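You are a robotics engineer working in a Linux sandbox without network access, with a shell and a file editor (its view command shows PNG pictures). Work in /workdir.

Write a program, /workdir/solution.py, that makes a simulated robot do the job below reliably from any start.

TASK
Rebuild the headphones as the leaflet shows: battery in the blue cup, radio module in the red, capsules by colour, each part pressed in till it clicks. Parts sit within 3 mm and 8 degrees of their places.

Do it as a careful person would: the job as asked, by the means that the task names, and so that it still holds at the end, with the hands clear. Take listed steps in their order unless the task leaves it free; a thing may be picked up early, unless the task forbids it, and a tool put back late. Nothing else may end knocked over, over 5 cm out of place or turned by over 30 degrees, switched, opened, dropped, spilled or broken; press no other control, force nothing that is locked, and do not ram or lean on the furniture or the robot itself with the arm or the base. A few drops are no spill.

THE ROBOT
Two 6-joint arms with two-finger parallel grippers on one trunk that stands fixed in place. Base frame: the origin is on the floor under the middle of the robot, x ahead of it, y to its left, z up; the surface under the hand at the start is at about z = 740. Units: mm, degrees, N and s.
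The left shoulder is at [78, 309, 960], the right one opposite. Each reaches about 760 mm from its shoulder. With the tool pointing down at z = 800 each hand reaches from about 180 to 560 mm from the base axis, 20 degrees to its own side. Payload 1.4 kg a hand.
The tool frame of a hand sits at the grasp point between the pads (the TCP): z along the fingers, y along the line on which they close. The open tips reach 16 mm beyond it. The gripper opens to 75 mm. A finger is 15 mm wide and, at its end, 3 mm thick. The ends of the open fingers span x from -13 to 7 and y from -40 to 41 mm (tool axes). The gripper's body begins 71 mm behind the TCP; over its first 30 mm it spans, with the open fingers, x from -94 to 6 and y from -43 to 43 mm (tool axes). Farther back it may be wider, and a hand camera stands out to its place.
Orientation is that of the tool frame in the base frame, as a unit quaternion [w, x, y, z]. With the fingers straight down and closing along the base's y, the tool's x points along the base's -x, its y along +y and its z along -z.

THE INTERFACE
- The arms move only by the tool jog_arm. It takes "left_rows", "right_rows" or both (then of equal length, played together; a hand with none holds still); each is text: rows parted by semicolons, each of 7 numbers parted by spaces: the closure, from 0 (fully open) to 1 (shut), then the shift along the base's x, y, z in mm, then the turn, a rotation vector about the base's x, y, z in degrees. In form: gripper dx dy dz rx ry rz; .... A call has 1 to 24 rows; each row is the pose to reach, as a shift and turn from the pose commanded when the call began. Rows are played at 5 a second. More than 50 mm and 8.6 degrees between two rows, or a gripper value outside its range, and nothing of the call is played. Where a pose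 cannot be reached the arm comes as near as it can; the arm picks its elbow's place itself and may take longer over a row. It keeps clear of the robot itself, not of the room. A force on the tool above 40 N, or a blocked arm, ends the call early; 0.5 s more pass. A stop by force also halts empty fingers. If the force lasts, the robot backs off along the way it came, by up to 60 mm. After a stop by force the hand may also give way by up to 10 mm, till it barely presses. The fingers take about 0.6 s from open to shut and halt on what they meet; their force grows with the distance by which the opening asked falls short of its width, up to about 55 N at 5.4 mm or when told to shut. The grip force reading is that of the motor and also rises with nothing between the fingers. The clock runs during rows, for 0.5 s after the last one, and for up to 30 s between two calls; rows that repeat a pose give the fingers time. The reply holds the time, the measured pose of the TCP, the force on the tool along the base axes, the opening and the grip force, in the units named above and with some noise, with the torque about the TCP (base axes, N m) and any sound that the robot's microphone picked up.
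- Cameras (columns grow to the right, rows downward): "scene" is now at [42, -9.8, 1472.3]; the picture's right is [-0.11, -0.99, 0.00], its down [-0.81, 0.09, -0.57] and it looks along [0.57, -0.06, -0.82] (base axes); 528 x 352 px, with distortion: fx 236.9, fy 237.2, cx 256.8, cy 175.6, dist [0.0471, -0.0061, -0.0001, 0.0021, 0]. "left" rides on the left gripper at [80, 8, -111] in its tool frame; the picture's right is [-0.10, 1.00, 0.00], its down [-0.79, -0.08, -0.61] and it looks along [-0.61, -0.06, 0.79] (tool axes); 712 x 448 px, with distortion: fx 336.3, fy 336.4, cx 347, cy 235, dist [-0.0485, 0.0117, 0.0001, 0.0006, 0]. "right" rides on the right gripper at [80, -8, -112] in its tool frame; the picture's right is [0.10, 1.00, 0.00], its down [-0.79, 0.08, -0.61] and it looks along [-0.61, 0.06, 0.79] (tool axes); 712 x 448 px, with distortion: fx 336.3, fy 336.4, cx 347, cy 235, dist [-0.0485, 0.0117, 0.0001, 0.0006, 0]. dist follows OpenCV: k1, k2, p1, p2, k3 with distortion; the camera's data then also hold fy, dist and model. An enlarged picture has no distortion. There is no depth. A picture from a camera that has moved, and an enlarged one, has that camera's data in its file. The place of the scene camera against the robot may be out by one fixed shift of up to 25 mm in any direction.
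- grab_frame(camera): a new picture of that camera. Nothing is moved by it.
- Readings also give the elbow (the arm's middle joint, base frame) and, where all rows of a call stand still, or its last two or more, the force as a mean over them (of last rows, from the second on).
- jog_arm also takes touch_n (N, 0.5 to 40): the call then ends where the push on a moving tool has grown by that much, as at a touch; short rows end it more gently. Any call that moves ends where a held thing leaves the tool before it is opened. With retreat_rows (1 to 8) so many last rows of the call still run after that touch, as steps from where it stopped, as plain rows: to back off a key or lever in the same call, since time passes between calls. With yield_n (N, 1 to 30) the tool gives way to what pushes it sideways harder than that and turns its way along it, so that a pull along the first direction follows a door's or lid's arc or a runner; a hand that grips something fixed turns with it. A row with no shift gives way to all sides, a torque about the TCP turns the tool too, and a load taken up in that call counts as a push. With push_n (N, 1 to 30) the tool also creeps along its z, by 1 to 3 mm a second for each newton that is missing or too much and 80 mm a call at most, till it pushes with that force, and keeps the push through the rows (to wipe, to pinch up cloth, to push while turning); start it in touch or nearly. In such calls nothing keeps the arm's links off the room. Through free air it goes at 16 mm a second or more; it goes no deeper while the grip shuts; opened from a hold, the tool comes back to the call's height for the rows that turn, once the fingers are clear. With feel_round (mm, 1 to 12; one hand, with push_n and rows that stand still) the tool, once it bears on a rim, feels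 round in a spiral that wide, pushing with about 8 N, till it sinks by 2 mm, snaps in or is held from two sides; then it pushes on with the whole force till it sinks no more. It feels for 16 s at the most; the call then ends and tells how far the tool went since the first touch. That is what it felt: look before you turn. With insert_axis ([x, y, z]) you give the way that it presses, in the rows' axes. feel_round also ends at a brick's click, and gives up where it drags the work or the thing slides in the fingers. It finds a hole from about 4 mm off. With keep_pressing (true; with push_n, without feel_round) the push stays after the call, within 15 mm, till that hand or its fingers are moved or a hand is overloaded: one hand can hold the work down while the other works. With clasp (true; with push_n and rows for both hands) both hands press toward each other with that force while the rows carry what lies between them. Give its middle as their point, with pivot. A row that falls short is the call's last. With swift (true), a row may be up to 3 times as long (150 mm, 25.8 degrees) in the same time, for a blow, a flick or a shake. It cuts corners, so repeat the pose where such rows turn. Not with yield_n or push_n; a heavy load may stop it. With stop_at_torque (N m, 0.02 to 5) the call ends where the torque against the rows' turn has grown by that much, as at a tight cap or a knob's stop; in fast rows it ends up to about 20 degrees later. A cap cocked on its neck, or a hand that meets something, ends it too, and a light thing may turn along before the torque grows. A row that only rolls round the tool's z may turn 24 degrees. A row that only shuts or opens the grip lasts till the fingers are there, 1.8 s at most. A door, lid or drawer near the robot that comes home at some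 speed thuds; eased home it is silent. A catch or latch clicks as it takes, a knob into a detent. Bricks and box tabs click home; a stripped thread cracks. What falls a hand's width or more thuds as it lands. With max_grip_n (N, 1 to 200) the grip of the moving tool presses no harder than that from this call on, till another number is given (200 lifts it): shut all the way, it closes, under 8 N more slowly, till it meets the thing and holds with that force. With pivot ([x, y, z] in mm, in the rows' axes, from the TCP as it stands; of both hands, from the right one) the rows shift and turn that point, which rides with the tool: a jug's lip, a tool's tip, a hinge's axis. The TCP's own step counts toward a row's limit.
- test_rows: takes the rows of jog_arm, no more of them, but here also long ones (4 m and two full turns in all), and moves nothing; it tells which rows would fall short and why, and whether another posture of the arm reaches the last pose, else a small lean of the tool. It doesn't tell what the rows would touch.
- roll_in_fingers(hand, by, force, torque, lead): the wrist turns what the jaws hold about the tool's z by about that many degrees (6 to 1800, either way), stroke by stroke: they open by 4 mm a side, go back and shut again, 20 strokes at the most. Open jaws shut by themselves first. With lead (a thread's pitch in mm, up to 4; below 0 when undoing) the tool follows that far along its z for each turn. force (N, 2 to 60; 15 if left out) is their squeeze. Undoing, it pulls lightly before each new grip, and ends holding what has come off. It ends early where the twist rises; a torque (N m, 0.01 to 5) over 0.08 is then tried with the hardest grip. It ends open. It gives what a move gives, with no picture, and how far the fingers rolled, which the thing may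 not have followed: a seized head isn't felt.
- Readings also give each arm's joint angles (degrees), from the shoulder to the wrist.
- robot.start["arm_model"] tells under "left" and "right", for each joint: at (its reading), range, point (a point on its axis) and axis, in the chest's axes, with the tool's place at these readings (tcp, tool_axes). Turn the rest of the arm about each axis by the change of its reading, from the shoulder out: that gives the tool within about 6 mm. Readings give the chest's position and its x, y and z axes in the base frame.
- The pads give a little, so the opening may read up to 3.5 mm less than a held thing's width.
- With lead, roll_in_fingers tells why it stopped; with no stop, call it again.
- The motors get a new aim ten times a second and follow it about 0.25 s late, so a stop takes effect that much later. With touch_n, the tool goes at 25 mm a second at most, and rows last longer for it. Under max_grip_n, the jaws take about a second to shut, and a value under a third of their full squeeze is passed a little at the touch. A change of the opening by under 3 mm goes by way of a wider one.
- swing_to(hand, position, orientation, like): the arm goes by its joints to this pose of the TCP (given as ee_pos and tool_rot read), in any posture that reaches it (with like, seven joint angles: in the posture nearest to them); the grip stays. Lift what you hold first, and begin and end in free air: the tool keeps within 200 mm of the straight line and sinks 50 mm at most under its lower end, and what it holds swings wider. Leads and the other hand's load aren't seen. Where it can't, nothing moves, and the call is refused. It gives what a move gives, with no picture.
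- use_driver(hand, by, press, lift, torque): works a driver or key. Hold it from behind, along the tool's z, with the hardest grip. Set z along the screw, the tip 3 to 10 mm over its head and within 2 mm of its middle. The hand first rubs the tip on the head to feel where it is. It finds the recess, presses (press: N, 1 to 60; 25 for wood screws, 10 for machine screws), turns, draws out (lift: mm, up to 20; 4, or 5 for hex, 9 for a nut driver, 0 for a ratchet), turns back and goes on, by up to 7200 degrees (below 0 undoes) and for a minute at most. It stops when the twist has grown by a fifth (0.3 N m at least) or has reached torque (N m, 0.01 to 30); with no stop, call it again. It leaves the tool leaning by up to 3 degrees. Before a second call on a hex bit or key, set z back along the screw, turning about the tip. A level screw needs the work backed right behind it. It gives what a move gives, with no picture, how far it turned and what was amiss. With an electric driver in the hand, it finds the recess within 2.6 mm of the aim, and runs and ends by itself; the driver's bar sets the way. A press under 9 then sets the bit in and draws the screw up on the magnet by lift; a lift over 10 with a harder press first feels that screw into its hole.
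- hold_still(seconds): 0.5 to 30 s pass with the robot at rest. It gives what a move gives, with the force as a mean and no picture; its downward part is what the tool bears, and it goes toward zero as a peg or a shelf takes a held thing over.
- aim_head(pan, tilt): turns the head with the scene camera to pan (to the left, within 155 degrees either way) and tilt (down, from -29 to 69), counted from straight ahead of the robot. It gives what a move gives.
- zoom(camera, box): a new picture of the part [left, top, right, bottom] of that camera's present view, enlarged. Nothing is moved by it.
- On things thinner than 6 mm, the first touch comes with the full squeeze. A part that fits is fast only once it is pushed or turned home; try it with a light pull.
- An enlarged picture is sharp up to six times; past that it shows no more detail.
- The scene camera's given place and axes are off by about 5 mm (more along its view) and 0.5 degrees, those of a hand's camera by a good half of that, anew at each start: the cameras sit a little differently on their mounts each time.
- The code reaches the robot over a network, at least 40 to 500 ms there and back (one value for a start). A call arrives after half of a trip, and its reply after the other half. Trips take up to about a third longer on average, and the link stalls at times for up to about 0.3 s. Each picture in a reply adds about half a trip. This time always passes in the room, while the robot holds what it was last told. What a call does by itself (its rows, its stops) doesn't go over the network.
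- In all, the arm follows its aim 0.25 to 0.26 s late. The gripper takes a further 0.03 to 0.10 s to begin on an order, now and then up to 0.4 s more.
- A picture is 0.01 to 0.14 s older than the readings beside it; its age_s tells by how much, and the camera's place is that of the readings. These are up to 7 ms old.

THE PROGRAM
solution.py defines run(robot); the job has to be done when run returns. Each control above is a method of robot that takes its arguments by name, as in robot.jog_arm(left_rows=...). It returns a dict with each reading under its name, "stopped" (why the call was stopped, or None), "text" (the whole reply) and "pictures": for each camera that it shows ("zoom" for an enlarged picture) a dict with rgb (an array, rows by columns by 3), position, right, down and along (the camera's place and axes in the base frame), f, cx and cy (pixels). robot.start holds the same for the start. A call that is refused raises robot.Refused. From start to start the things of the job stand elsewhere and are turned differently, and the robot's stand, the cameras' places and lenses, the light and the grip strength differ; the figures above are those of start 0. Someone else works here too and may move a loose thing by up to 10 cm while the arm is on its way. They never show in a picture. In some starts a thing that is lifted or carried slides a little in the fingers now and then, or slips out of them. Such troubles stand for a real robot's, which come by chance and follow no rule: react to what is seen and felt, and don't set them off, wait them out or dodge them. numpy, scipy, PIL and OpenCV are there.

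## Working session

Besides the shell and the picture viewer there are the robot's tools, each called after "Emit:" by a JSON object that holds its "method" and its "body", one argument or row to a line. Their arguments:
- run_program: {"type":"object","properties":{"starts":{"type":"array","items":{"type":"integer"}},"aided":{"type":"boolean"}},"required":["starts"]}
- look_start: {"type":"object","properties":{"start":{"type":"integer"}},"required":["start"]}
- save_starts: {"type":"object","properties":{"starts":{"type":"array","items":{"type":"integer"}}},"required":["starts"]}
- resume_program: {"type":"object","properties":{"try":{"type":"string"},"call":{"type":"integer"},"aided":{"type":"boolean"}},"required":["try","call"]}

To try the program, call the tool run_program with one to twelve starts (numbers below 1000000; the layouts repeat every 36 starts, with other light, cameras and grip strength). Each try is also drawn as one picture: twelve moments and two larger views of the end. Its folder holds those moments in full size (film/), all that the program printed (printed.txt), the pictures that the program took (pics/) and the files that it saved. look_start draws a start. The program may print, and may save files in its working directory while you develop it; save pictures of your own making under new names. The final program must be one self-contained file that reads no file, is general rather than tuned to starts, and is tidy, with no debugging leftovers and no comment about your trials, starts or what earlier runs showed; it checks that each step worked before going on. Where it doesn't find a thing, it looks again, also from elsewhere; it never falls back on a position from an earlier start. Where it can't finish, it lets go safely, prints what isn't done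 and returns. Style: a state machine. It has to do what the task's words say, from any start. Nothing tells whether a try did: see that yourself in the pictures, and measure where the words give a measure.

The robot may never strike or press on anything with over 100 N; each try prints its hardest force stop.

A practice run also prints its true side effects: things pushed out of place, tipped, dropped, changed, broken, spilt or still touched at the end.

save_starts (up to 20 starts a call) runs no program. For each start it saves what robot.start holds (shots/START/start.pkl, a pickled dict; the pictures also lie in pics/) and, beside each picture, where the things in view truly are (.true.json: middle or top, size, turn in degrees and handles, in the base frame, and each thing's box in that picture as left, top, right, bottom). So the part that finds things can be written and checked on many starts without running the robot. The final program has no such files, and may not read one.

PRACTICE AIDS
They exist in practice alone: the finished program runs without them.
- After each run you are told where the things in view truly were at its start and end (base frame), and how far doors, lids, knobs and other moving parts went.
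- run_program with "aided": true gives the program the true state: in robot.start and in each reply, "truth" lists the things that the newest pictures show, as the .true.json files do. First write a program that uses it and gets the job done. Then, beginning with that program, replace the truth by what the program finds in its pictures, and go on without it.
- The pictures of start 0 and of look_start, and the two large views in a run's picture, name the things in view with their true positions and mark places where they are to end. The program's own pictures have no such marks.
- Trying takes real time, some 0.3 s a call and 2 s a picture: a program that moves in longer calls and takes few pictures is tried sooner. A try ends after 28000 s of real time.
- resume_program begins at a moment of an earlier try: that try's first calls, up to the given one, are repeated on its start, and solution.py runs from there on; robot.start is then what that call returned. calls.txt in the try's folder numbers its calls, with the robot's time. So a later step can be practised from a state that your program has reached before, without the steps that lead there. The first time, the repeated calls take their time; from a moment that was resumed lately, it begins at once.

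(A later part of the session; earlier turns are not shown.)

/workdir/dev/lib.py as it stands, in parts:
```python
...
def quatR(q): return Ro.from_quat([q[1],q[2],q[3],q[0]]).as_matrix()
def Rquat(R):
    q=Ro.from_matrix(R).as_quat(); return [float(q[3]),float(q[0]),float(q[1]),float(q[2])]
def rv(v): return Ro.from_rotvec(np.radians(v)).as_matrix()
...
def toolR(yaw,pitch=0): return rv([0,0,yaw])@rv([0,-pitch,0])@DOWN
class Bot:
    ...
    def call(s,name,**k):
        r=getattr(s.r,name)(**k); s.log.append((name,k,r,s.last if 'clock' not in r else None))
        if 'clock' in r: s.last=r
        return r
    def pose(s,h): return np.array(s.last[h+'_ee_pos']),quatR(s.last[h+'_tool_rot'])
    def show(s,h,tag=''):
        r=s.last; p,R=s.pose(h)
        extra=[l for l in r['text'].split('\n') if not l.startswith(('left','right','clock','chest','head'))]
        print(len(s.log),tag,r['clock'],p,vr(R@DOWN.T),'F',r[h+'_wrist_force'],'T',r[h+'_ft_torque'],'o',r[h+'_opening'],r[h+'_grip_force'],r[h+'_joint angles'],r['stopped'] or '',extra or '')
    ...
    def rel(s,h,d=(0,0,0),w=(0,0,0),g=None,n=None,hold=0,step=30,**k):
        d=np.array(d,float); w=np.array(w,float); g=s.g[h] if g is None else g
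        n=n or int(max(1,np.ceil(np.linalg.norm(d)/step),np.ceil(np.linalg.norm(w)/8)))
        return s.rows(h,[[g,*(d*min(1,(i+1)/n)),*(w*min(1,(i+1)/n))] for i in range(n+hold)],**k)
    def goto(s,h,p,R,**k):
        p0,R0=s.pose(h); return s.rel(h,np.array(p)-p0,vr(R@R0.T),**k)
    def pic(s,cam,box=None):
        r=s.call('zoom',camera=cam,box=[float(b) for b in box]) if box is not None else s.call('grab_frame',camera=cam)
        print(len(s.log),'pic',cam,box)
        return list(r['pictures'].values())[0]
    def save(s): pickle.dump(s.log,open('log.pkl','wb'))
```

```bash
cd /workdir; d=$(ls -d runs/* | tail -1); echo $d; cat $d/printed.txt | cut -c1-190; ls $d/pics
```

```text
runs/005_start0
1  1.3 [449.5 -79.1 797.5] [0.57 0.11 0.34] F [-1.2, -2.4, 0.0] T [0.06, -0.02, 0.09] o 75.0 0.0 [26.8, 57.3, 0.0, 61.3, 61.2, 89.5, 26.6]  
2  2.9 [449.6 -79.2 797.7] [0.57 0.11 0.34] F [-0.4, -0.3, 0.2] T [0.04, -0.01, 0.0] o 75.0 0.1 [26.8, 57.3, 0.0, 61.3, 61.2, 89.4, 26.5]  
3  4.5 [449.6 -79.2 797.7] [0.57 0.11 0.34] F [-0.9, 0.2, 0.3] T [0.04, -0.02, 0.02] o 75.0 0.1 [26.8, 57.3, 0.0, 61.3, 61.2, 89.4, 26.5]  
4  6.2 [449.6 -79.2 797.8] [0.57 0.11 0.34] F [-0.8, -0.8, -1.1] T [0.04, 0.02, 0.01] o 75.0 0.1 [26.8, 57.3, 0.0, 61.3, 61.2, 89.4, 26.6]  
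5  7.8 [449.6 -79.2 797.8] [0.57 0.11 0.34] F [-1.1, -0.3, 0.6] T [0.02, 0.03, -0.01] o 75.0 0.0 [26.8, 57.3, 0.0, 61.3, 61.2, 89.4, 26.6]  
6  9.4 [449.7 -79.2 797.8] [0.57 0.11 0.34] F [0.0, -0.8, -0.1] T [0.03, 0.01, 0.0] o 75.0 0.0 [26.8, 57.3, 0.0, 61.3, 61.2, 89.4, 26.6]  
7  11.1 [449.7 -79.2 797.9] [0.57 0.11 0.34] F [-0.1, -0.2, -0.3] T [0.07, -0.03, 0.01] o 75.0 0.0 [26.8, 57.3, 0.0, 61.2, 61.2, 89.4, 26.6]  
8 pic right None
9 pic right [178, 60, 534, 284]
10 pic right [260, 120, 430, 230]
11 [ 0. 10.  0.  0.  0.  0.  0.] 12.7 [460.  -77.4 803.3] [ 0.8  -0.34  0.11] F [-11.3, -5.0, 0.9] T [0.06, -0.09, -0.02] o 75.0 0.0 [26.5, 59.3, 0.0, 56.1, 64.0, 89.4, 26.4]  
12  14.3 [460.3 -77.2 802.8] [ 0.8  -0.34  0.11] F [-3.9, -1.2, 0.3] T [0.05, -0.02, -0.02] o 75.0 0.2 [26.5, 59.4, 0.0, 56.0, 64.0, 89.5, 26.4]  
13  16.0 [460.4 -77.2 802.8] [ 0.8  -0.34  0.11] F [-3.7, -0.8, 0.0] T [0.05, -0.04, 0.01] o 75.0 0.2 [26.5, 59.4, 0.0, 55.9, 64.0, 89.5, 26.4]  
14 [  0. -10.   0.   0.   0.   0.   0.] 16.9 [448.2 -80.2 796.2] [0.   0.69 0.11] F [11.2, 4.8, -2.9] T [0.03, 0.07, 0.06] o 75.0 0.0 [26.8, 57.8, 0.0, 60.7, 62.0, 89.7, 26.7]  
15  18.5 [448.3 -80.5 795.9] [0.   0.57 0.23] F [4.3, 0.8, -0.9] T [0.02, 0.04, 0.02] o 75.0 0.1 [26.8, 57.8, 0.0, 60.8, 62.0, 89.8, 26.7]  
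16  20.1 [448.3 -80.5 795.9] [0.   0.57 0.23] F [3.1, 1.8, -0.1] T [0.02, 0.03, 0.02] o 75.0 0.1 [26.8, 57.8, 0.0, 60.8, 62.0, 89.8, 26.7]  
17 [ 0.  0. 10.  0.  0.  0.  0.] 21.0 [451.3 -69.2 803.8] [ 0.46 -0.46  0.23] F [-4.2, -2.1, 1.4] T [0.03, -0.02, 0.04] o 75.0 0.0 [27.9, 58.0, 0.0, 58.4, 62.9, 89.8, 27.7]  
18  22.6 [451.2 -69.  803.3] [ 0.46 -0.34  0.23] F [-2.7, -1.2, 0.2] T [0.11, -0.01, 0.01] o 75.0 0.0 [27.9, 58.1, 0.0, 58.4, 62.9, 89.7, 27.7]  
19  24.3 [451.2 -69.  803.3] [ 0.46 -0.34  0.23] F [-1.9, -2.0, 0.1] T [0.02, -0.01, 0.01] o 75.0 0.0 [27.9, 58.1, 0.0, 58.4, 62.9, 89.7, 27.7]  
20 [  0.   0. -10.   0.   0.   0.   0.] 25.1 [445.3 -78.2 796.3] [-0.11  0.57  0.11] F [9.9, 6.0, -2.2] T [-0.01, 0.04, -0.03] o 75.0 0.0 [27.2, 57.4, 0.0, 61.5, 61.7, 89.8, 27.1]  
21  26.8 [444.9 -78.3 795.9] [-0.11  0.8   0.11] F [3.1, 1.3, -1.3] T [0.04, 0.02, -0.02] o 75.0 0.1 [27.3, 57.5, 0.0, 61.5, 61.7, 89.8, 27.2]  
22  28.4 [444.9 -78.4 795.9] [-0.11  0.8   0.11] F [2.9, 1.9, -1.2] T [0.04, 0.07, -0.01] o 75.0 0.1 [27.2, 57.5, 0.0, 61.5, 61.7, 89.8, 27.1]  
23 [ 0.  0.  0. 10.  0.  0.  0.] 29.2 [445.9 -78.5 806.5] [0.   0.46 0.11] F [0.2, 0.6, -1.3] T [0.01, -0.03, -0.02] o 75.0 0.1 [27.2, 56.4, 0.0, 61.0, 62.9, 89.8, 27.1]  
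24  30.8 [446.  -78.5 806.4] [0.   0.46 0.11] F [0.1, 0.1, -1.3] T [0.04, -0.01, -0.04] o 75.0 0.0 [27.2, 56.5, 0.0, 61.0, 62.9, 89.8, 27.1]  
25  32.5 [446.1 -78.5 806.4] [0.   0.46 0.  ] F [-0.3, 0.7, -1.1] T [0.0, 0.03, -0.03] o 75.0 0.0 [27.1, 56.5, 0.0, 61.0, 62.9, 89.8, 27.1]  
26 [  0.   0.   0. -10.   0.   0.   0.] 33.4 [450.2 -77.6 803.4] [ 0.46 -0.46  0.  ] F [3.7, 2.6, 1.1] T [0.02, 0.05, -0.04] o 75.0 0.1 [27.0, 56.5, 0.0, 61.3, 61.5, 89.8, 27.0]  
27  35.0 [449.9 -77.6 803.3] [ 0.46 -0.46  0.  ] F [0.8, 0.4, 0.7] T [-0.01, 0.03, -0.02] o 75.0 0.0 [27.1, 56.6, 0.0, 61.3, 61.5, 89.8, 27.1]  
28  36.7 [449.9 -77.7 803.2] [ 0.46 -0.46  0.  ] F [0.1, 0.5, 1.1] T [-0.03, 0.03, -0.04] o 75.0 0.1 [27.1, 56.6, 0.0, 61.3, 61.5, 89.8, 27.1]  
29 [ 0. 10.  0.  0.  0.  0.  0.] 39.3 [458.7 -77.7 803.6] [ 0.46 -0.46  0.  ] F [-3.3, -0.6, -0.6] T [0.04, 0.0, -0.03] o 75.0 0.2 [26.6, 58.9, 0.0, 56.8, 63.7, 89.8, 26.6]  
30 [  0. -10.   0.   0.   0.   0.   0.] 41.9 [448.7 -79.9 796.6] [0.   0.46 0.23] F [3.3, 1.3, 0.3] T [-0.03, 0.1, 0.02] o 75.0 0.1 [26.9, 57.9, 0.0, 60.5, 62.1, 89.8, 26.7]  
31 [ 0.  0. 10.  0.  0.  0.  0.] 44.6 [450.9 -70.4 801.6] [ 0.34 -0.34  0.23] F [-1.5, -1.8, 0.6] T [0.03, 0.0, 0.06] o 75.0 0.0 [27.8, 58.1, 0.0, 58.7, 62.6, 89.8, 27.6]  
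32 [  0.   0. -10.   0.   0.   0.   0.] 47.2 [448.2 -78.5 796.8] [0.   0.46 0.  ] F [1.6, 2.2, -0.5] T [-0.01, 0.0, -0.01] o 75.0 0.0 [27.1, 57.8, 0.0, 60.7, 61.9, 89.8, 27.1]  
33 [ 0.  0.  0. 10.  0.  0.  0.] 49.9 [448.7 -78.5 805.1] [0.11 0.34 0.  ] F [-0.3, 0.4, -0.6] T [0.03, 0.03, -0.01] o 75.0 0.0 [27.0, 57.1, 0.0, 60.0, 63.1, 89.8, 27.0]  
34 [  0.   0.   0. -10.   0.   0.   0.] 52.5 [449.1 -79.  800. ] [0.23 0.11 0.  ] F [1.9, 0.7, -0.4] T [0.01, 0.02, 0.01] o 75.0 0.1 [27.0, 57.2, 0.0, 60.9, 61.9, 89.8, 27.0]  
35 [0.  0.  0.5 0.  0.  0.  0. ] 53.4 [449.1 -79.  800. ] [0.23 0.11 0.  ] F [2.3, -0.3, 0.9] T [0.03, 0.07, -0.05] o 75.0 0.0 [27.0, 57.2, 0.0, 60.9, 61.9, 89.8, 27.0]  
36 [0.  0.  0.5 0.  0.  0.  0. ] 54.2 [448.8 -78.7 800. ] [0.23 0.11 0.  ] F [0.3, -0.3, -0.3] T [-0.04, 0.0, -0.04] o 75.0 0.1 [27.0, 57.2, 0.0, 60.9, 61.9, 89.8, 27.0]  
37 [0.  0.  0.5 0.  0.  0.  0. ] 55.1 [448.7 -78.6 800.2] [0.23 0.11 0.  ] F [-1.0, -0.4, -0.6] T [0.03, 0.02, -0.03] o 75.0 0.0 [27.0, 57.2, 0.0, 60.9, 61.9, 89.8, 27.0]  
38 [0.  0.  0.5 0.  0.  0.  0. ] 55.9 [448.6 -76.7 800.6] [0.23 0.   0.23] F [-8.9, -6.3, 0.3] T [0.03, -0.03, 0.04] o 75.0 0.1 [27.2, 57.2, 0.0, 60.7, 62.0, 89.8, 27.0]  
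39 [0.  0.  0.5 0.  0.  0.  0. ] 56.7 [450.  -77.8 801.4] [ 0.23 -0.11  0.11] F [-2.6, -1.1, 0.9] T [-0.01, -0.01, -0.01] o 75.0 0.1 [27.1, 57.2, 0.0, 60.6, 61.9, 89.8, 27.0]  
40 [0.  0.  0.5 0.  0.  0.  0. ] 57.6 [451.2 -75.7 802.2] [ 0.46 -0.34  0.23] F [-1.3, -0.7, 0.3] T [0.0, 0.01, 0.03] o 75.0 0.2 [27.2, 57.4, 0.0, 60.0, 62.1, 89.8, 27.0]  
41 [0.  0.  0.5 0.  0.  0.  0. ] 58.4 [451.1 -75.3 801.9] [ 0.46 -0.34  0.23] F [-1.7, -0.1, 0.3] T [0.04, 0.0, 0.07] o 75.0 0.0 [27.2, 57.4, 0.0, 60.0, 62.1, 89.8, 27.0]  
42 [0.  0.  0.5 0.  0.  0.  0. ] 59.2 [450.7 -75.3 801.7] [ 0.46 -0.34  0.23] F [1.2, 1.3, 0.3] T [0.0, -0.01, 0.06] o 75.0 0.1 [27.3, 57.4, 0.0, 60.1, 62.0, 89.8, 27.1]  
43 [ 0.   0.  -0.5  0.   0.   0.   0. ] 60.1 [450.4 -76.  801.6] [ 0.46 -0.23  0.11] F [1.1, 0.9, 0.4] T [0.04, -0.01, 0.03] o 75.0 0.2 [27.2, 57.4, 0.0, 60.2, 62.0, 89.8, 27.1]  
44 [ 0.   0.  -0.5  0.   0.   0.   0. ] 60.9 [450.4 -76.6 801.1] [ 0.34 -0.11  0.11] F [-2.3, -1.0, 0.6] T [0.01, 0.02, 0.01] o 75.0 0.0 [27.1, 57.4, 0.0, 60.3, 62.1, 89.8, 27.0]  
45 [ 0.   0.  -0.5  0.   0.   0.   0. ] 61.8 [450.4 -76.6 801.2] [ 0.34 -0.11  0.11] F [-1.2, -0.7, -0.3] T [0.03, 0.02, 0.02] o 75.0 0.0 [27.1, 57.4, 0.0, 60.3, 62.1, 89.8, 27.0]  
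46 [ 0.   0.  -0.5  0.   0.   0.   0. ] 62.6 [448.6 -76.4 799.5] [0.23 0.11 0.23] F [-5.0, -3.1, -0.3] T [0.03, -0.04, 0.05] o 75.0 0.0 [27.3, 57.4, 0.0, 60.6, 61.9, 89.8, 27.1]  
47 [ 0.   0.  -0.5  0.   0.   0.   0. ] 63.5 [449.7 -77.6 799.3] [0.23 0.   0.11] F [1.3, 0.5, -0.3] T [-0.01, -0.01, 0.01] o 75.0 0.1 [27.1, 57.4, 0.0, 60.7, 61.8, 89.8, 27.0]  
48 [ 0.   0.  -0.5  0.   0.   0.   0. ] 64.3 [449.7 -77.6 799.4] [0.23 0.   0.  ] F [1.2, 0.3, 0.0] T [0.01, 0.0, -0.01] o 75.0 0.1 [27.1, 57.4, 0.0, 60.7, 61.8, 89.8, 27.0]  
49 [ 0.   0.  -0.5  0.   0.   0.   0. ] 65.1 [450.1 -78.5 799.8] [0.34 0.   0.  ] F [7.0, 4.0, -1.2] T [-0.02, 0.04, -0.1] o 75.0 0.1 [26.9, 57.3, 0.0, 60.7, 61.8, 89.8, 27.0]  
50 [ 0.   0.  -0.5  0.   0.   0.   0. ] 66.0 [449.3 -78.4 799. ] [0.23 0.11 0.  ] F [2.7, 1.6, 0.0] T [0.01, 0.03, 0.0] o 75.0 0.1 [27.0, 57.4, 0.0, 60.8, 61.8, 89.8, 27.0]  
51 [0.  0.5 0.  0.  0.  0.  0. ] 66.8 [449.4 -78.6 798.9] [0.23 0.11 0.  ] F [1.3, 0.6, 0.2] T [0.04, 0.02, -0.04] o 75.0 0.1 [27.0, 57.4, 0.0, 60.8, 61.8, 89.8, 27.0]  
52 [0.  0.5 0.  0.  0.  0.  0. ] 67.7 [449.6 -79.2 798.8] [0.23 0.23 0.  ] F [-4.1, -1.3, -0.2] T [0.03, 0.02, -0.02] o 75.0 0.0 [27.0, 57.4, 0.0, 60.8, 61.9, 89.8, 27.0]  
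53 [0.  0.5 0.  0.  0.  0.  0. ] 68.5 [450.1 -79.2 799.2] [0.23 0.   0.  ] F [1.3, 1.8, 0.0] T [0.0, 0.01, -0.07] o 75.0 0.1 [26.9, 57.4, 0.0, 60.8, 61.8, 89.8, 26.9]  
54 [0.  0.5 0.  0.  0.  0.  0. ] 69.4 [451.8 -78.2 801.4] [ 0.34 -0.23  0.  ] F [-2.4, -0.2, -0.2] T [0.0, -0.01, -0.03] o 75.0 0.1 [26.9, 57.4, 0.0, 60.2, 62.0, 89.8, 26.9]  
55 [0.  0.5 0.  0.  0.  0.  0. ] 70.2 [452.  -78.1 801.3] [ 0.46 -0.34  0.  ] F [-1.6, -0.5, 0.0] T [0.05, 0.0, -0.02] o 75.0 0.1 [26.9, 57.4, 0.0, 60.2, 62.0, 89.8, 26.9]  
56 [0.  0.5 0.  0.  0.  0.  0. ] 71.0 [452.  -78.2 801.3] [ 0.46 -0.34  0.  ] F [-1.7, -0.3, 0.5] T [0.06, 0.01, 0.0] o 75.0 0.1 [26.9, 57.4, 0.0, 60.2, 62.0, 89.8, 26.9]  
57 [0.  0.5 0.  0.  0.  0.  0. ] 71.9 [453.  -78.3 801. ] [ 0.46 -0.34  0.  ] F [-3.0, -1.1, -0.1] T [0.02, -0.01, 0.0] o 75.0 0.0 [26.8, 57.7, 0.0, 59.8, 62.1, 89.8, 26.8]  
58 [0.  0.5 0.  0.  0.  0.  0. ] 72.7 [453.1 -78.2 801.1] [ 0.46 -0.34  0.  ] F [-3.9, -1.6, -0.2] T [0.02, -0.02, -0.06] o 75.0 0.0 [26.8, 57.6, 0.0, 59.8, 62.1, 89.8, 26.8]  
59 [ 0.  -0.5  0.   0.   0.   0.   0. ] 73.5 [453.5 -78.3 802.1] [ 0.34 -0.46  0.  ] F [-2.9, -1.0, 0.1] T [0.03, 0.01, -0.04] o 75.0 0.1 [26.8, 57.6, 0.0, 59.5, 62.3, 89.8, 26.8]  
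60 [ 0.  -0.5  0.   0.   0.   0.   0. ] 74.4 [453.6 -78.1 802.2] [ 0.34 -0.46  0.  ] F [-1.3, 0.2, 0.1] T [0.0, 0.04, -0.02] o 75.0 0.0 [26.8, 57.6, 0.0, 59.5, 62.3, 89.8, 26.8]  
61 [ 0.  -0.5  0.   0.   0.   0.   0. ] 75.2 [452.  -78.8 800.4] [ 0.23 -0.11  0.  ] F [1.6, 0.7, 0.6] T [-0.02, 0.03, -0.05] o 75.0 0.1 [26.8, 57.6, 0.0, 60.0, 62.1, 89.8, 26.8]  
62 [ 0.  -0.5  0.   0.   0.   0.   0. ] 76.0 [451.9 -78.9 800.3] [ 0.23 -0.11  0.  ] F [1.6, 0.7, -0.4] T [0.02, 0.01, -0.02] o 75.0 0.0 [26.8, 57.7, 0.0, 60.0, 62.2, 89.8, 26.8]  
63 [ 0.  -0.5  0.   0.   0.   0.   0. ] 77.0 [451.7 -78.5 800.3] [ 0.23 -0.11  0.  ] F [1.8, 1.3, -0.2] T [0.01, 0.02, -0.01] o 75.0 0.0 [26.9, 57.7, 0.0, 60.0, 62.2, 89.8, 26.9]  
64 [ 0.  -0.5  0.   0.   0.   0.   0. ] 77.8 [450.4 -79.7 799. ] [0.11 0.11 0.  ] F [2.4, 1.2, 1.0] T [0.01, 0.03, -0.02] o 75.0 0.1 [26.8, 57.6, 0.0, 60.4, 62.0, 89.8, 26.8]  
65 [ 0.  -0.5  0.   0.   0.   0.   0. ] 78.7 [449.2 -79.9 797.4] [0.11 0.34 0.  ] F [3.8, 1.8, 0.2] T [0.02, 0.0, -0.05] o 75.0 0.1 [26.9, 57.6, 0.0, 60.9, 61.8, 89.8, 26.9]  
66 [ 0.  -0.5  0.   0.   0.   0.   0. ] 79.5 [448.8 -80.  797.2] [0.   0.46 0.  ] F [-1.3, -0.6, -0.8] T [0.03, -0.01, -0.03] o 75.0 0.1 [26.9, 57.6, 0.0, 60.9, 61.8, 89.8, 26.9]  
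67 [0. 0. 0. 0. 0. 0. 0.] 80.4 [449.  -80.  797.3] [0.   0.46 0.  ] F [0.0, 0.8, -0.8] T [0.03, -0.04, -0.04] o 75.0 0.0 [26.9, 57.6, 0.0, 60.9, 61.8, 89.8, 26.9]  
68 [0. 0. 0. 0. 0. 0. 0.] 81.2 [449.  -80.  797.4] [0.   0.34 0.  ] F [0.9, 0.2, 0.0] T [0.01, 0.03, -0.03] o 75.0 0.1 [26.9, 57.6, 0.0, 60.9, 61.8, 89.8, 26.9]  
69 [0. 0. 0. 0. 0. 0. 0.] 82.0 [449.1 -79.9 797.4] [0.   0.34 0.  ] F [1.4, 0.4, -0.8] T [-0.04, 0.01, -0.01] o 75.0 0.1 [26.9, 57.6, 0.0, 60.9, 61.8, 89.8, 26.8]  
000_left.json
000_left.png
000_right.json
000_right.png
000_scene.json
000_scene.png
009_right.json
009_right.png
011_zoom.json
011_zoom.png
012_zoom.json
012_zoom.png
```

```bash
cd /workdir; cat > dev/mont.py <<'EOF'
import sys
from PIL import Image, ImageDraw
def mont(files,cols=2,out='/workdir/a.png',scale=1.0):
    ims=[Image.open(f).convert('RGB') for f in files]
    w=int(max(i.width for i in ims)*scale); h=int(max(i.height for i in ims)*scale)
    W=Image.new('RGB',(w*cols,h*((len(ims)+cols-1)//cols)))
    for k,i in enumerate(ims):
        s=min(w/i.width,h/i.height)
        i=i.resize((int(i.width*s),int(i.height*s)),Image.LANCZOS); ImageDraw.Draw(i).text((3,3),files[k].split('/')[-1],fill=(255,255,0))
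        W.paste(i,((k%cols)*w,(k//cols)*h))
    W.save(out)
if __name__=='__main__': mont(sys.argv[3:],int(sys.argv[1]),scale=float(sys.argv[2]))
EOF
python3 dev/mont.py 2 1 runs/005*/pics/{009_right,011_zoom,012_zoom}.png runs/004*/pics/003_zoom.png; cat runs/005*/pics/011_zoom.json
```

```text
{"position": [370.5, -88.1, 910.3], "right": [-0.1035, 0.9945, 0.0116], "down": [0.7883, 0.0749, 0.6107], "along": [0.6065, 0.0724, -0.7918], "f": 656.2, "cx": 338.0, "cy": 350.9, "age_s": 0.091}
```

View /workdir/a.png

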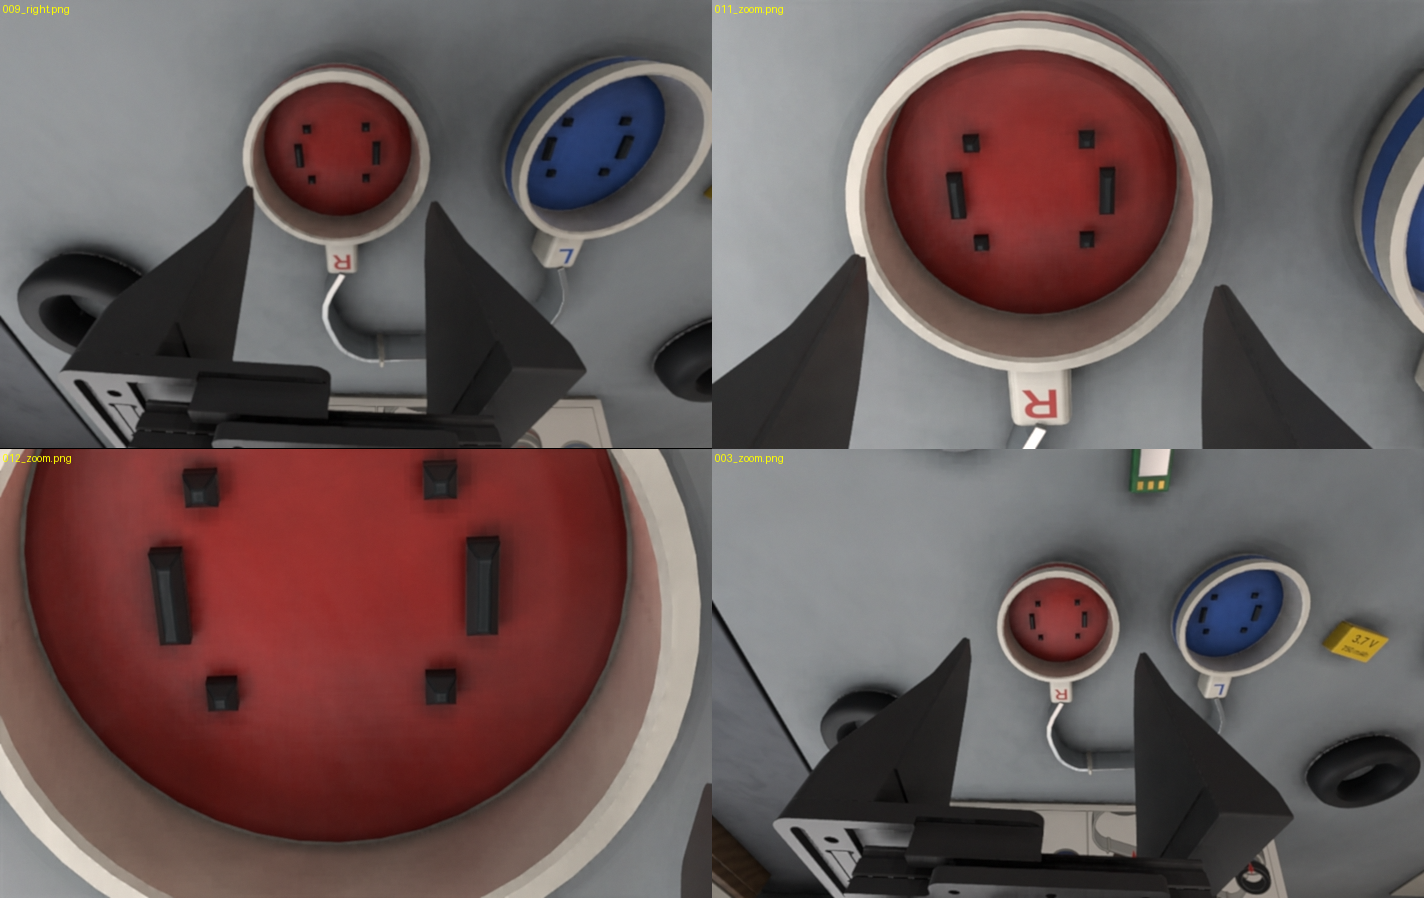

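```bash
cd /workdir; cat >> dev/lib.py <<'EOF'
import cv2
def K(p): return np.array([[p['f'],0,p['cx']],[0,p.get('fy',p['f']),p['cy']],[0,0,1.]])
def camR(p):
    R=np.array([p['right'],p['down'],p['along']]).T; u,_,v=np.linalg.svd(R); return u@v
def proj(p,X):
    Xc=(np.atleast_2d(X)-p['position'])@camR(p)
    return cv2.projectPoints(Xc.astype(float),np.zeros(3),np.zeros(3),K(p),np.array(p.get('dist',[0]*5),float))[0][:,0]
def handcam(b,h):
    p0=b.r.start['pictures'][h]; t0=np.array(b.r.start[h+'_ee_pos']); R0=quatR(b.r.start[h+'_tool_rot'])
    t,R=b.pose(h); D=R@R0.T; p=dict(p0)
    p['position']=t+D@(p0['position']-t0)
    for k in('right','down','along'): p[k]=D@p0[k]
    return p
def zoomat(b,h,X,half):
    p=handcam(b,h) if h!='scene' else b.r.start['pictures']['scene']; u=proj(p,X)[0]; H,W=p['rgb'].shape[:2]
    s=half*p['f']/((np.array(X)-p['position'])@p['along']); w=s*W/H
    u=[np.clip(u[0],w,W-w),np.clip(u[1],s,H-s)]
    return b.pic(h,[round(u[0]-w),round(u[1]-s),round(u[0]+w),round(u[1]+s)])
def truth(b,name,i=0):
    return [t for t in b.r.start['truth'] if name in t['name']][i]
EOF
cat > solution.py <<'EOF'
import sys; sys.path.insert(0,'/workdir/dev')
from lib import *
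def run(robot):
    b=Bot(robot); h='right'
    def view(h,X,yaw,pitch,off,half):
        X=np.array(X,float); R=toolR(yaw,pitch)
        try: b.call('swing_to',hand=h,position=list(X+rv([0,0,yaw])@np.array(off,float)),orientation=Rquat(R))
        except robot.Refused as e: print(e); return
        b.call('hold_still',seconds=0.5); b.show(h)
        b.pic(h); zoomat(b,h,X,half)
    for n,i,half in(('radio',0,30),('baffle',1,52),('red sp',0,35)):
        X=truth(b,n,i)['centre']
        view(h,X,0,0,[40,0,75],half)
        view(h,X,0,30,[-10,0,60],half)
    X=truth(b,'ear pad',1)['centre']
    view(h,X,0,10,[0,0,75],60)
    view(h,X,0,35,[-20,0,60],60)
    view(h,[590,-10,753],20,35,[-30,0,60],60)
    view(h,[500,-15,753],0,0,[0,0,110],110)
    view(h,[580,-10,753],0,20,[10,0,70],60)
    b.call('swing_to',hand=h,position=[300,-350,950],orientation=Rquat(toolR(0)))
    h='left'
    for n,i,half in(('battery',0,30),('blue sp',0,35),('cushion',0,45)):
        X=truth(b,n,i)['centre']
        view(h,X,-20,0,[40,0,75],half)
        view(h,X,-20,30,[-10,0,60],half)
    view(h,X,-65,35,[-30,0,60],45)
    b.save()
EOF
```

```text
(no output)
```

Emit:
{"method": "run_program", "body": {
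  "starts": [0],
  "aided": true
}}

```text
start 0: the program ran to its end; ended at 42 s after 61 calls; force stops 0; side effects: none; picture: runs/006_start0/film.png
truly, at the start (base frame, mm): bare headphone frame middle [492.0, -20.0, 753.0], turned -84.0 degrees; headphone battery middle [446.0, 140.0, 746.0], turned 76.0 degrees; radio module middle [340.0, -41.0, 746.0], turned 5.0 degrees; baffle ring middle [427.0, 242.0, 748.0], turned 85.0 degrees; blue speaker capsule middle [324.0, 166.0, 748.0], turned 100.0 degrees; ear pad middle [588.0, 228.0, 753.0], turned -101.0 degrees; baffle ring middle [302.0, -152.0, 748.0], turned 174.0 degrees; red speaker capsule middle [304.0, -260.0, 748.0], turned -129.0 degrees; ear pad middle [564.0, -249.0, 753.0], turned -158.0 degrees; headband cushion middle [289.0, 63.0, 753.0], turned 115.0 degrees; wheelhouse roof middle [445.0, -422.0, 751.0], turned -70.0 degrees; blue tape gun middle [464.0, 399.0, 769.0], turned 10.0 degrees; brown carton right bottom flap middle [360.0, 610.0, 744.0], turned to -0.0 degrees (shut 90.0, open 0.0); brown carton back bottom flap middle [356.0, 640.0, 751.0], turned to 0.0 degrees (shut 90.0, open 0.0); wheelhouse middle [430.0, -495.0, 755.0], turned -105.0 degrees; brown carton right wall middle [440.0, 610.0, 744.0], turned to 2.0 degrees (shut 90.0, open 0.0)
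truly, at the end (base frame, mm): bare headphone frame middle [492.0, -20.0, 753.0], turned -84.0 degrees; headphone battery middle [446.0, 140.0, 746.0], turned 76.0 degrees; radio module middle [340.0, -41.0, 746.0], turned 5.0 degrees; baffle ring middle [427.0, 242.0, 748.0], turned 85.0 degrees; blue speaker capsule middle [324.0, 166.0, 748.0], turned 100.0 degrees; ear pad middle [588.0, 228.0, 753.0], turned -101.0 degrees; baffle ring middle [302.0, -152.0, 748.0], turned 174.0 degrees; red speaker capsule middle [304.0, -260.0, 748.0], turned -129.0 degrees; ear pad middle [564.0, -249.0, 753.0], turned -158.0 degrees; headband cushion middle [289.0, 63.0, 753.0], turned 115.0 degrees; wheelhouse roof middle [445.0, -422.0, 751.0], turned -70.0 degrees; wheelhouse middle [430.0, -495.0, 755.0], turned -105.0 degrees; deckhouse middle [575.0, -465.0, 755.0], turned -28.0 degrees; blue tape gun middle [464.0, 399.0, 769.0], turned 10.0 degrees; model buoy middle [650.0, -540.0, 759.0], turned -90.0 degrees
truly, parts that move: brown carton right bottom flap turns from 90 (shut) to 0 (open) degrees: -0 at the start, -0 to -0 on the way, -0 at the end; brown carton back bottom flap turns from 90 (shut) to 0 (open) degrees: 0 at the start, 0 to 0 on the way, 0 at the end; brown carton right wall turns from 90 (shut) to 0 (open) degrees: 2 at the start, 2 to 2 on the way, 2 at the end; brown carton back wall turns from 90 (shut) to 0 (open) degrees: 178 at the start, 178 to 178 on the way, 178 at the end
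3.9] [ 0.   -0.34 -0.11] F [-1.9, -1.7, -0.2] T [-0.02, -0.02, 0.01] o 75.0 0.0 [24.3, 27.2, 0.0, 107.7, 44.7, 90.1, 24.3]  
11 pic right None
12 pic right [195, 0, 516, 202]
it found no way there; nothing moved
14  10.4 [ 344.6 -261.1  821.9] [-0.46  0.11  0.  ] F [1.4, -0.3, 0.1] T [-0.04, 0.01, -0.04] o 75.0 0.1 [6.9, 22.9, 0.0, 115.0, 42.3, 90.4, 6.9]  
15 pic right None
16 pic right [248, 7, 466, 144]
it found no way there; nothing moved
18  13.7 [ 562.4 -247.2  825.4] [ 0.11 -9.76 -0.11] F [-9.4, -0.5, -2.3] T [0.02, -0.04, 0.0] o 75.0 0.0 [5.8, 63.3, 0.0, 42.5, 64.5, 90.9, 5.8]  
19 pic right None
20 pic right [174, 24, 515, 239]
22  16.7 [ 547.5 -249.2  812.7] [  0.   -35.17  -0.23] F [6.6, 0.4, -0.7] T [0.01, 0.03, 0.0] o 75.0 0.1 [6.7, 36.5, 0.0, 100.4, 8.2, 93.9, 5.7]  
23 pic right None
24 pic right [163, 5, 538, 240]
26  19.6 [561.2 -17.  816.5] [  6.44 -34.87  19.77] F [-1.7, -0.6, 0.2] T [-0.03, -0.01, 0.03] o 75.0 0.1 [30.4, 53.9, 0.0, 67.6, 23.5, 95.6, 8.2]  
27 pic right None
28 pic right [168, 20, 516, 239]
it found no way there; nothing moved
it found no way there; nothing moved
31  24.3 [483.6 125.3 820.4] [  0.    -0.35 -20.17] F [-1.7, 0.4, -0.1] T [-0.03, -0.04, -0.04] o 74.9 0.1 [22.2, 60.8, 0.0, 49.3, 69.6, 90.0, 2.0]  
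32 pic left None
33 pic left [245, 13, 433, 131]
35  27.4 [436.2 144.  803.3] [ -5.12 -29.21 -19.32] F [2.7, -0.3, -0.7] T [-0.02, 0.02, -0.03] o 74.9 0.0 [22.8, 25.9, 0.0, 118.3, 6.4, 91.5, 2.7]  
36 pic left None
37 pic left [246, 67, 436, 187]
39  30.1 [361.1 153.7 823.8] [  0.12   0.12 -20.15] F [-3.0, 2.2, 0.3] T [-0.01, 0.01, -0.03] o 74.9 0.0 [25.3, 31.5, 0.0, 101.0, 47.6, 90.1, 5.1]  
40 pic left None
41 pic left [227, 8, 444, 144]
43  33.0 [314.3 169.4 807.4] [ -5.36 -29.48 -19.69] F [1.0, 0.0, -0.4] T [0.01, -0.03, -0.02] o 74.9 0.1 [28.5, 3.1, 0.0, 148.0, -0.7, 94.1, 7.3]  
44 pic left None
45 pic left [231, 53, 453, 192]
47  36.0 [327.2  49.8 828.9] [  0.23  -0.23 -20.04] F [-0.5, 2.0, 0.2] T [0.01, -0.01, -0.01] o 74.9 0.1 [40.8, 36.3, 0.0, 91.6, 52.0, 90.2, 20.8]  
48 pic left None
49 pic left [196, 0, 476, 176]
51  38.8 [280.   66.8 811.6] [ -4.89 -29.36 -19.34] F [0.4, -0.2, 0.0] T [0.01, 0.03, -0.01] o 74.9 0.0 [50.8, 10.6, 0.0, 137.1, 6.5, 104.9, 27.5]  
52 pic left None
53 pic left [197, 34, 483, 214]
55  41.5 [276.   90.2 812.5] [-19.63 -30.79 -62.94] F [1.0, -1.7, -0.3] T [0.04, 0.01, 0.05] o 74.9 0.1 [39.4, 4.0, 0.0, 147.4, -3.4, 75.7, -21.5]  
56 pic left None
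57 pic left [213, 55, 476, 220]
```

```bash
cd /workdir; d=$(ls -d runs/* | tail -1); echo $d; python3 dev/mont.py 3 0.75 $(ls $d/pics/*zoom.png); ls $d/pics/*.true.json | head -3
```

```text
runs/006_start0ls: cannot access 'runs/006_start0/pics/*.true.json': No such file or directory
```

View /workdir/a.png

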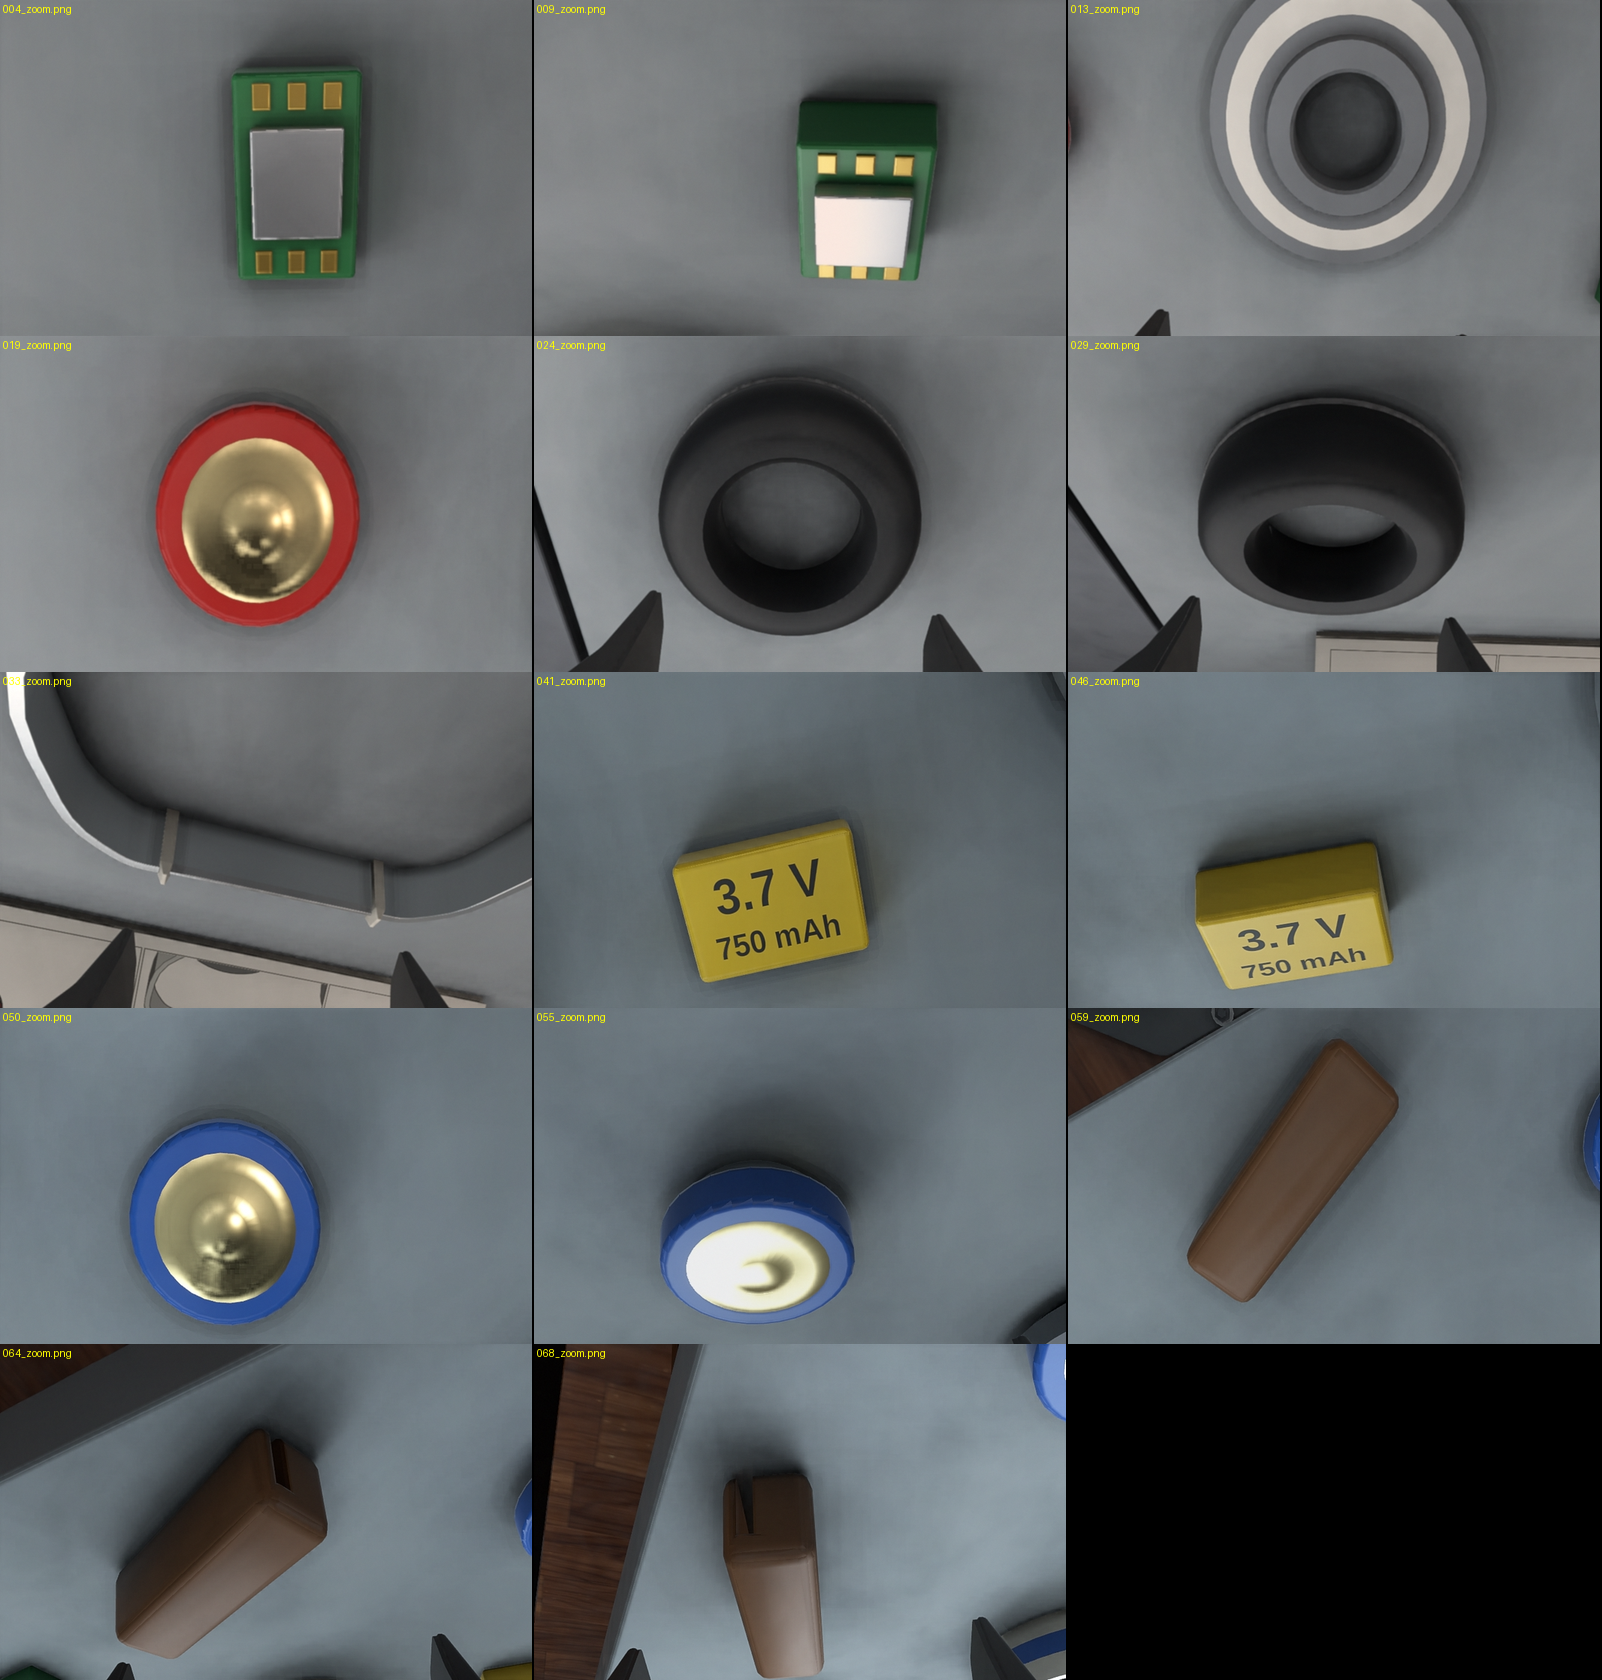

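```bash
cd /workdir; cat > solution.py <<'EOF'
import sys; sys.path.insert(0,'/workdir/dev')
from lib import *
def run(robot):
    b=Bot(robot)
    def sw(h,p,R):
        try: b.call('swing_to',hand=h,position=[float(x) for x in p],orientation=Rquat(R)); b.show(h); return True
        except robot.Refused as e: print(e); return False
    # left camera looks nearly level towards -y
    sw('left',[330,150,900],toolR(-60,0))
    sw('left',[380,30,860],toolR(-75,45))
    def show(yaws,half=55):
        for yaw in yaws:
            sw('right',[400,-110,905],toolR(yaw)); b.call('hold_still',seconds=0.5)
            zoomat(b,'left',b.pose('right')[0],half)
    show([0,90],70)
    b.rel('right',g=1,hold=3); show([90,0],50); b.rel('right',g=0,hold=3)
    h='right'
    for n,i,z,g0,off in(('baffle',1,766,0,0),('red sp',0,762,0,0),('ear pad',1,765,0.35,36)):
        X=np.array(truth(b,n,i)['centre'],float); X[1]+=off+5; X[2]=z
        R=toolR(0,15 if off else 0)
        sw(h,X+[0,0,50],R); b.rel(h,g=g0); b.pic(h)
        b.goto(h,X,R,step=8,hold=2); b.pic(h)
        b.rel(h,g=1,hold=4); b.pic(h)
        b.rel(h,[0,0,60],step=15); b.pic(h)
        show([0,90])
        sw(h,X+[0,0,50],R); b.goto(h,X,R,step=8,hold=2); b.rel(h,g=g0,hold=3); b.rel(h,[0,0,60],step=15); b.rel(h,g=0)
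    sw('left',[330,300,900],toolR(0,0))
    # frame by the red cup's wall
    X=np.array([443,-88-38+5,768.]); R=toolR(0)
    sw(h,X+[0,0,50],R); b.rel(h,g=0.5); b.goto(h,X,R,step=8,hold=2); b.pic(h)
    b.rel(h,g=1,hold=4); b.pic(h); b.rel(h,[0,0,35],step=8,hold=3); b.pic(h); b.pic('scene',[170,130,340,243])
    b.rel(h,[10,-45,0],[0,0,-35],step=10,hold=2); b.pic('scene',[170,130,340,243])
    b.rel(h,[0,0,-35],step=8,hold=2); b.rel(h,g=0.5,hold=3); b.rel(h,[0,0,80]); b.pic('scene',[170,130,340,243])
    b.save()
EOF
```

```text
(no output)
```

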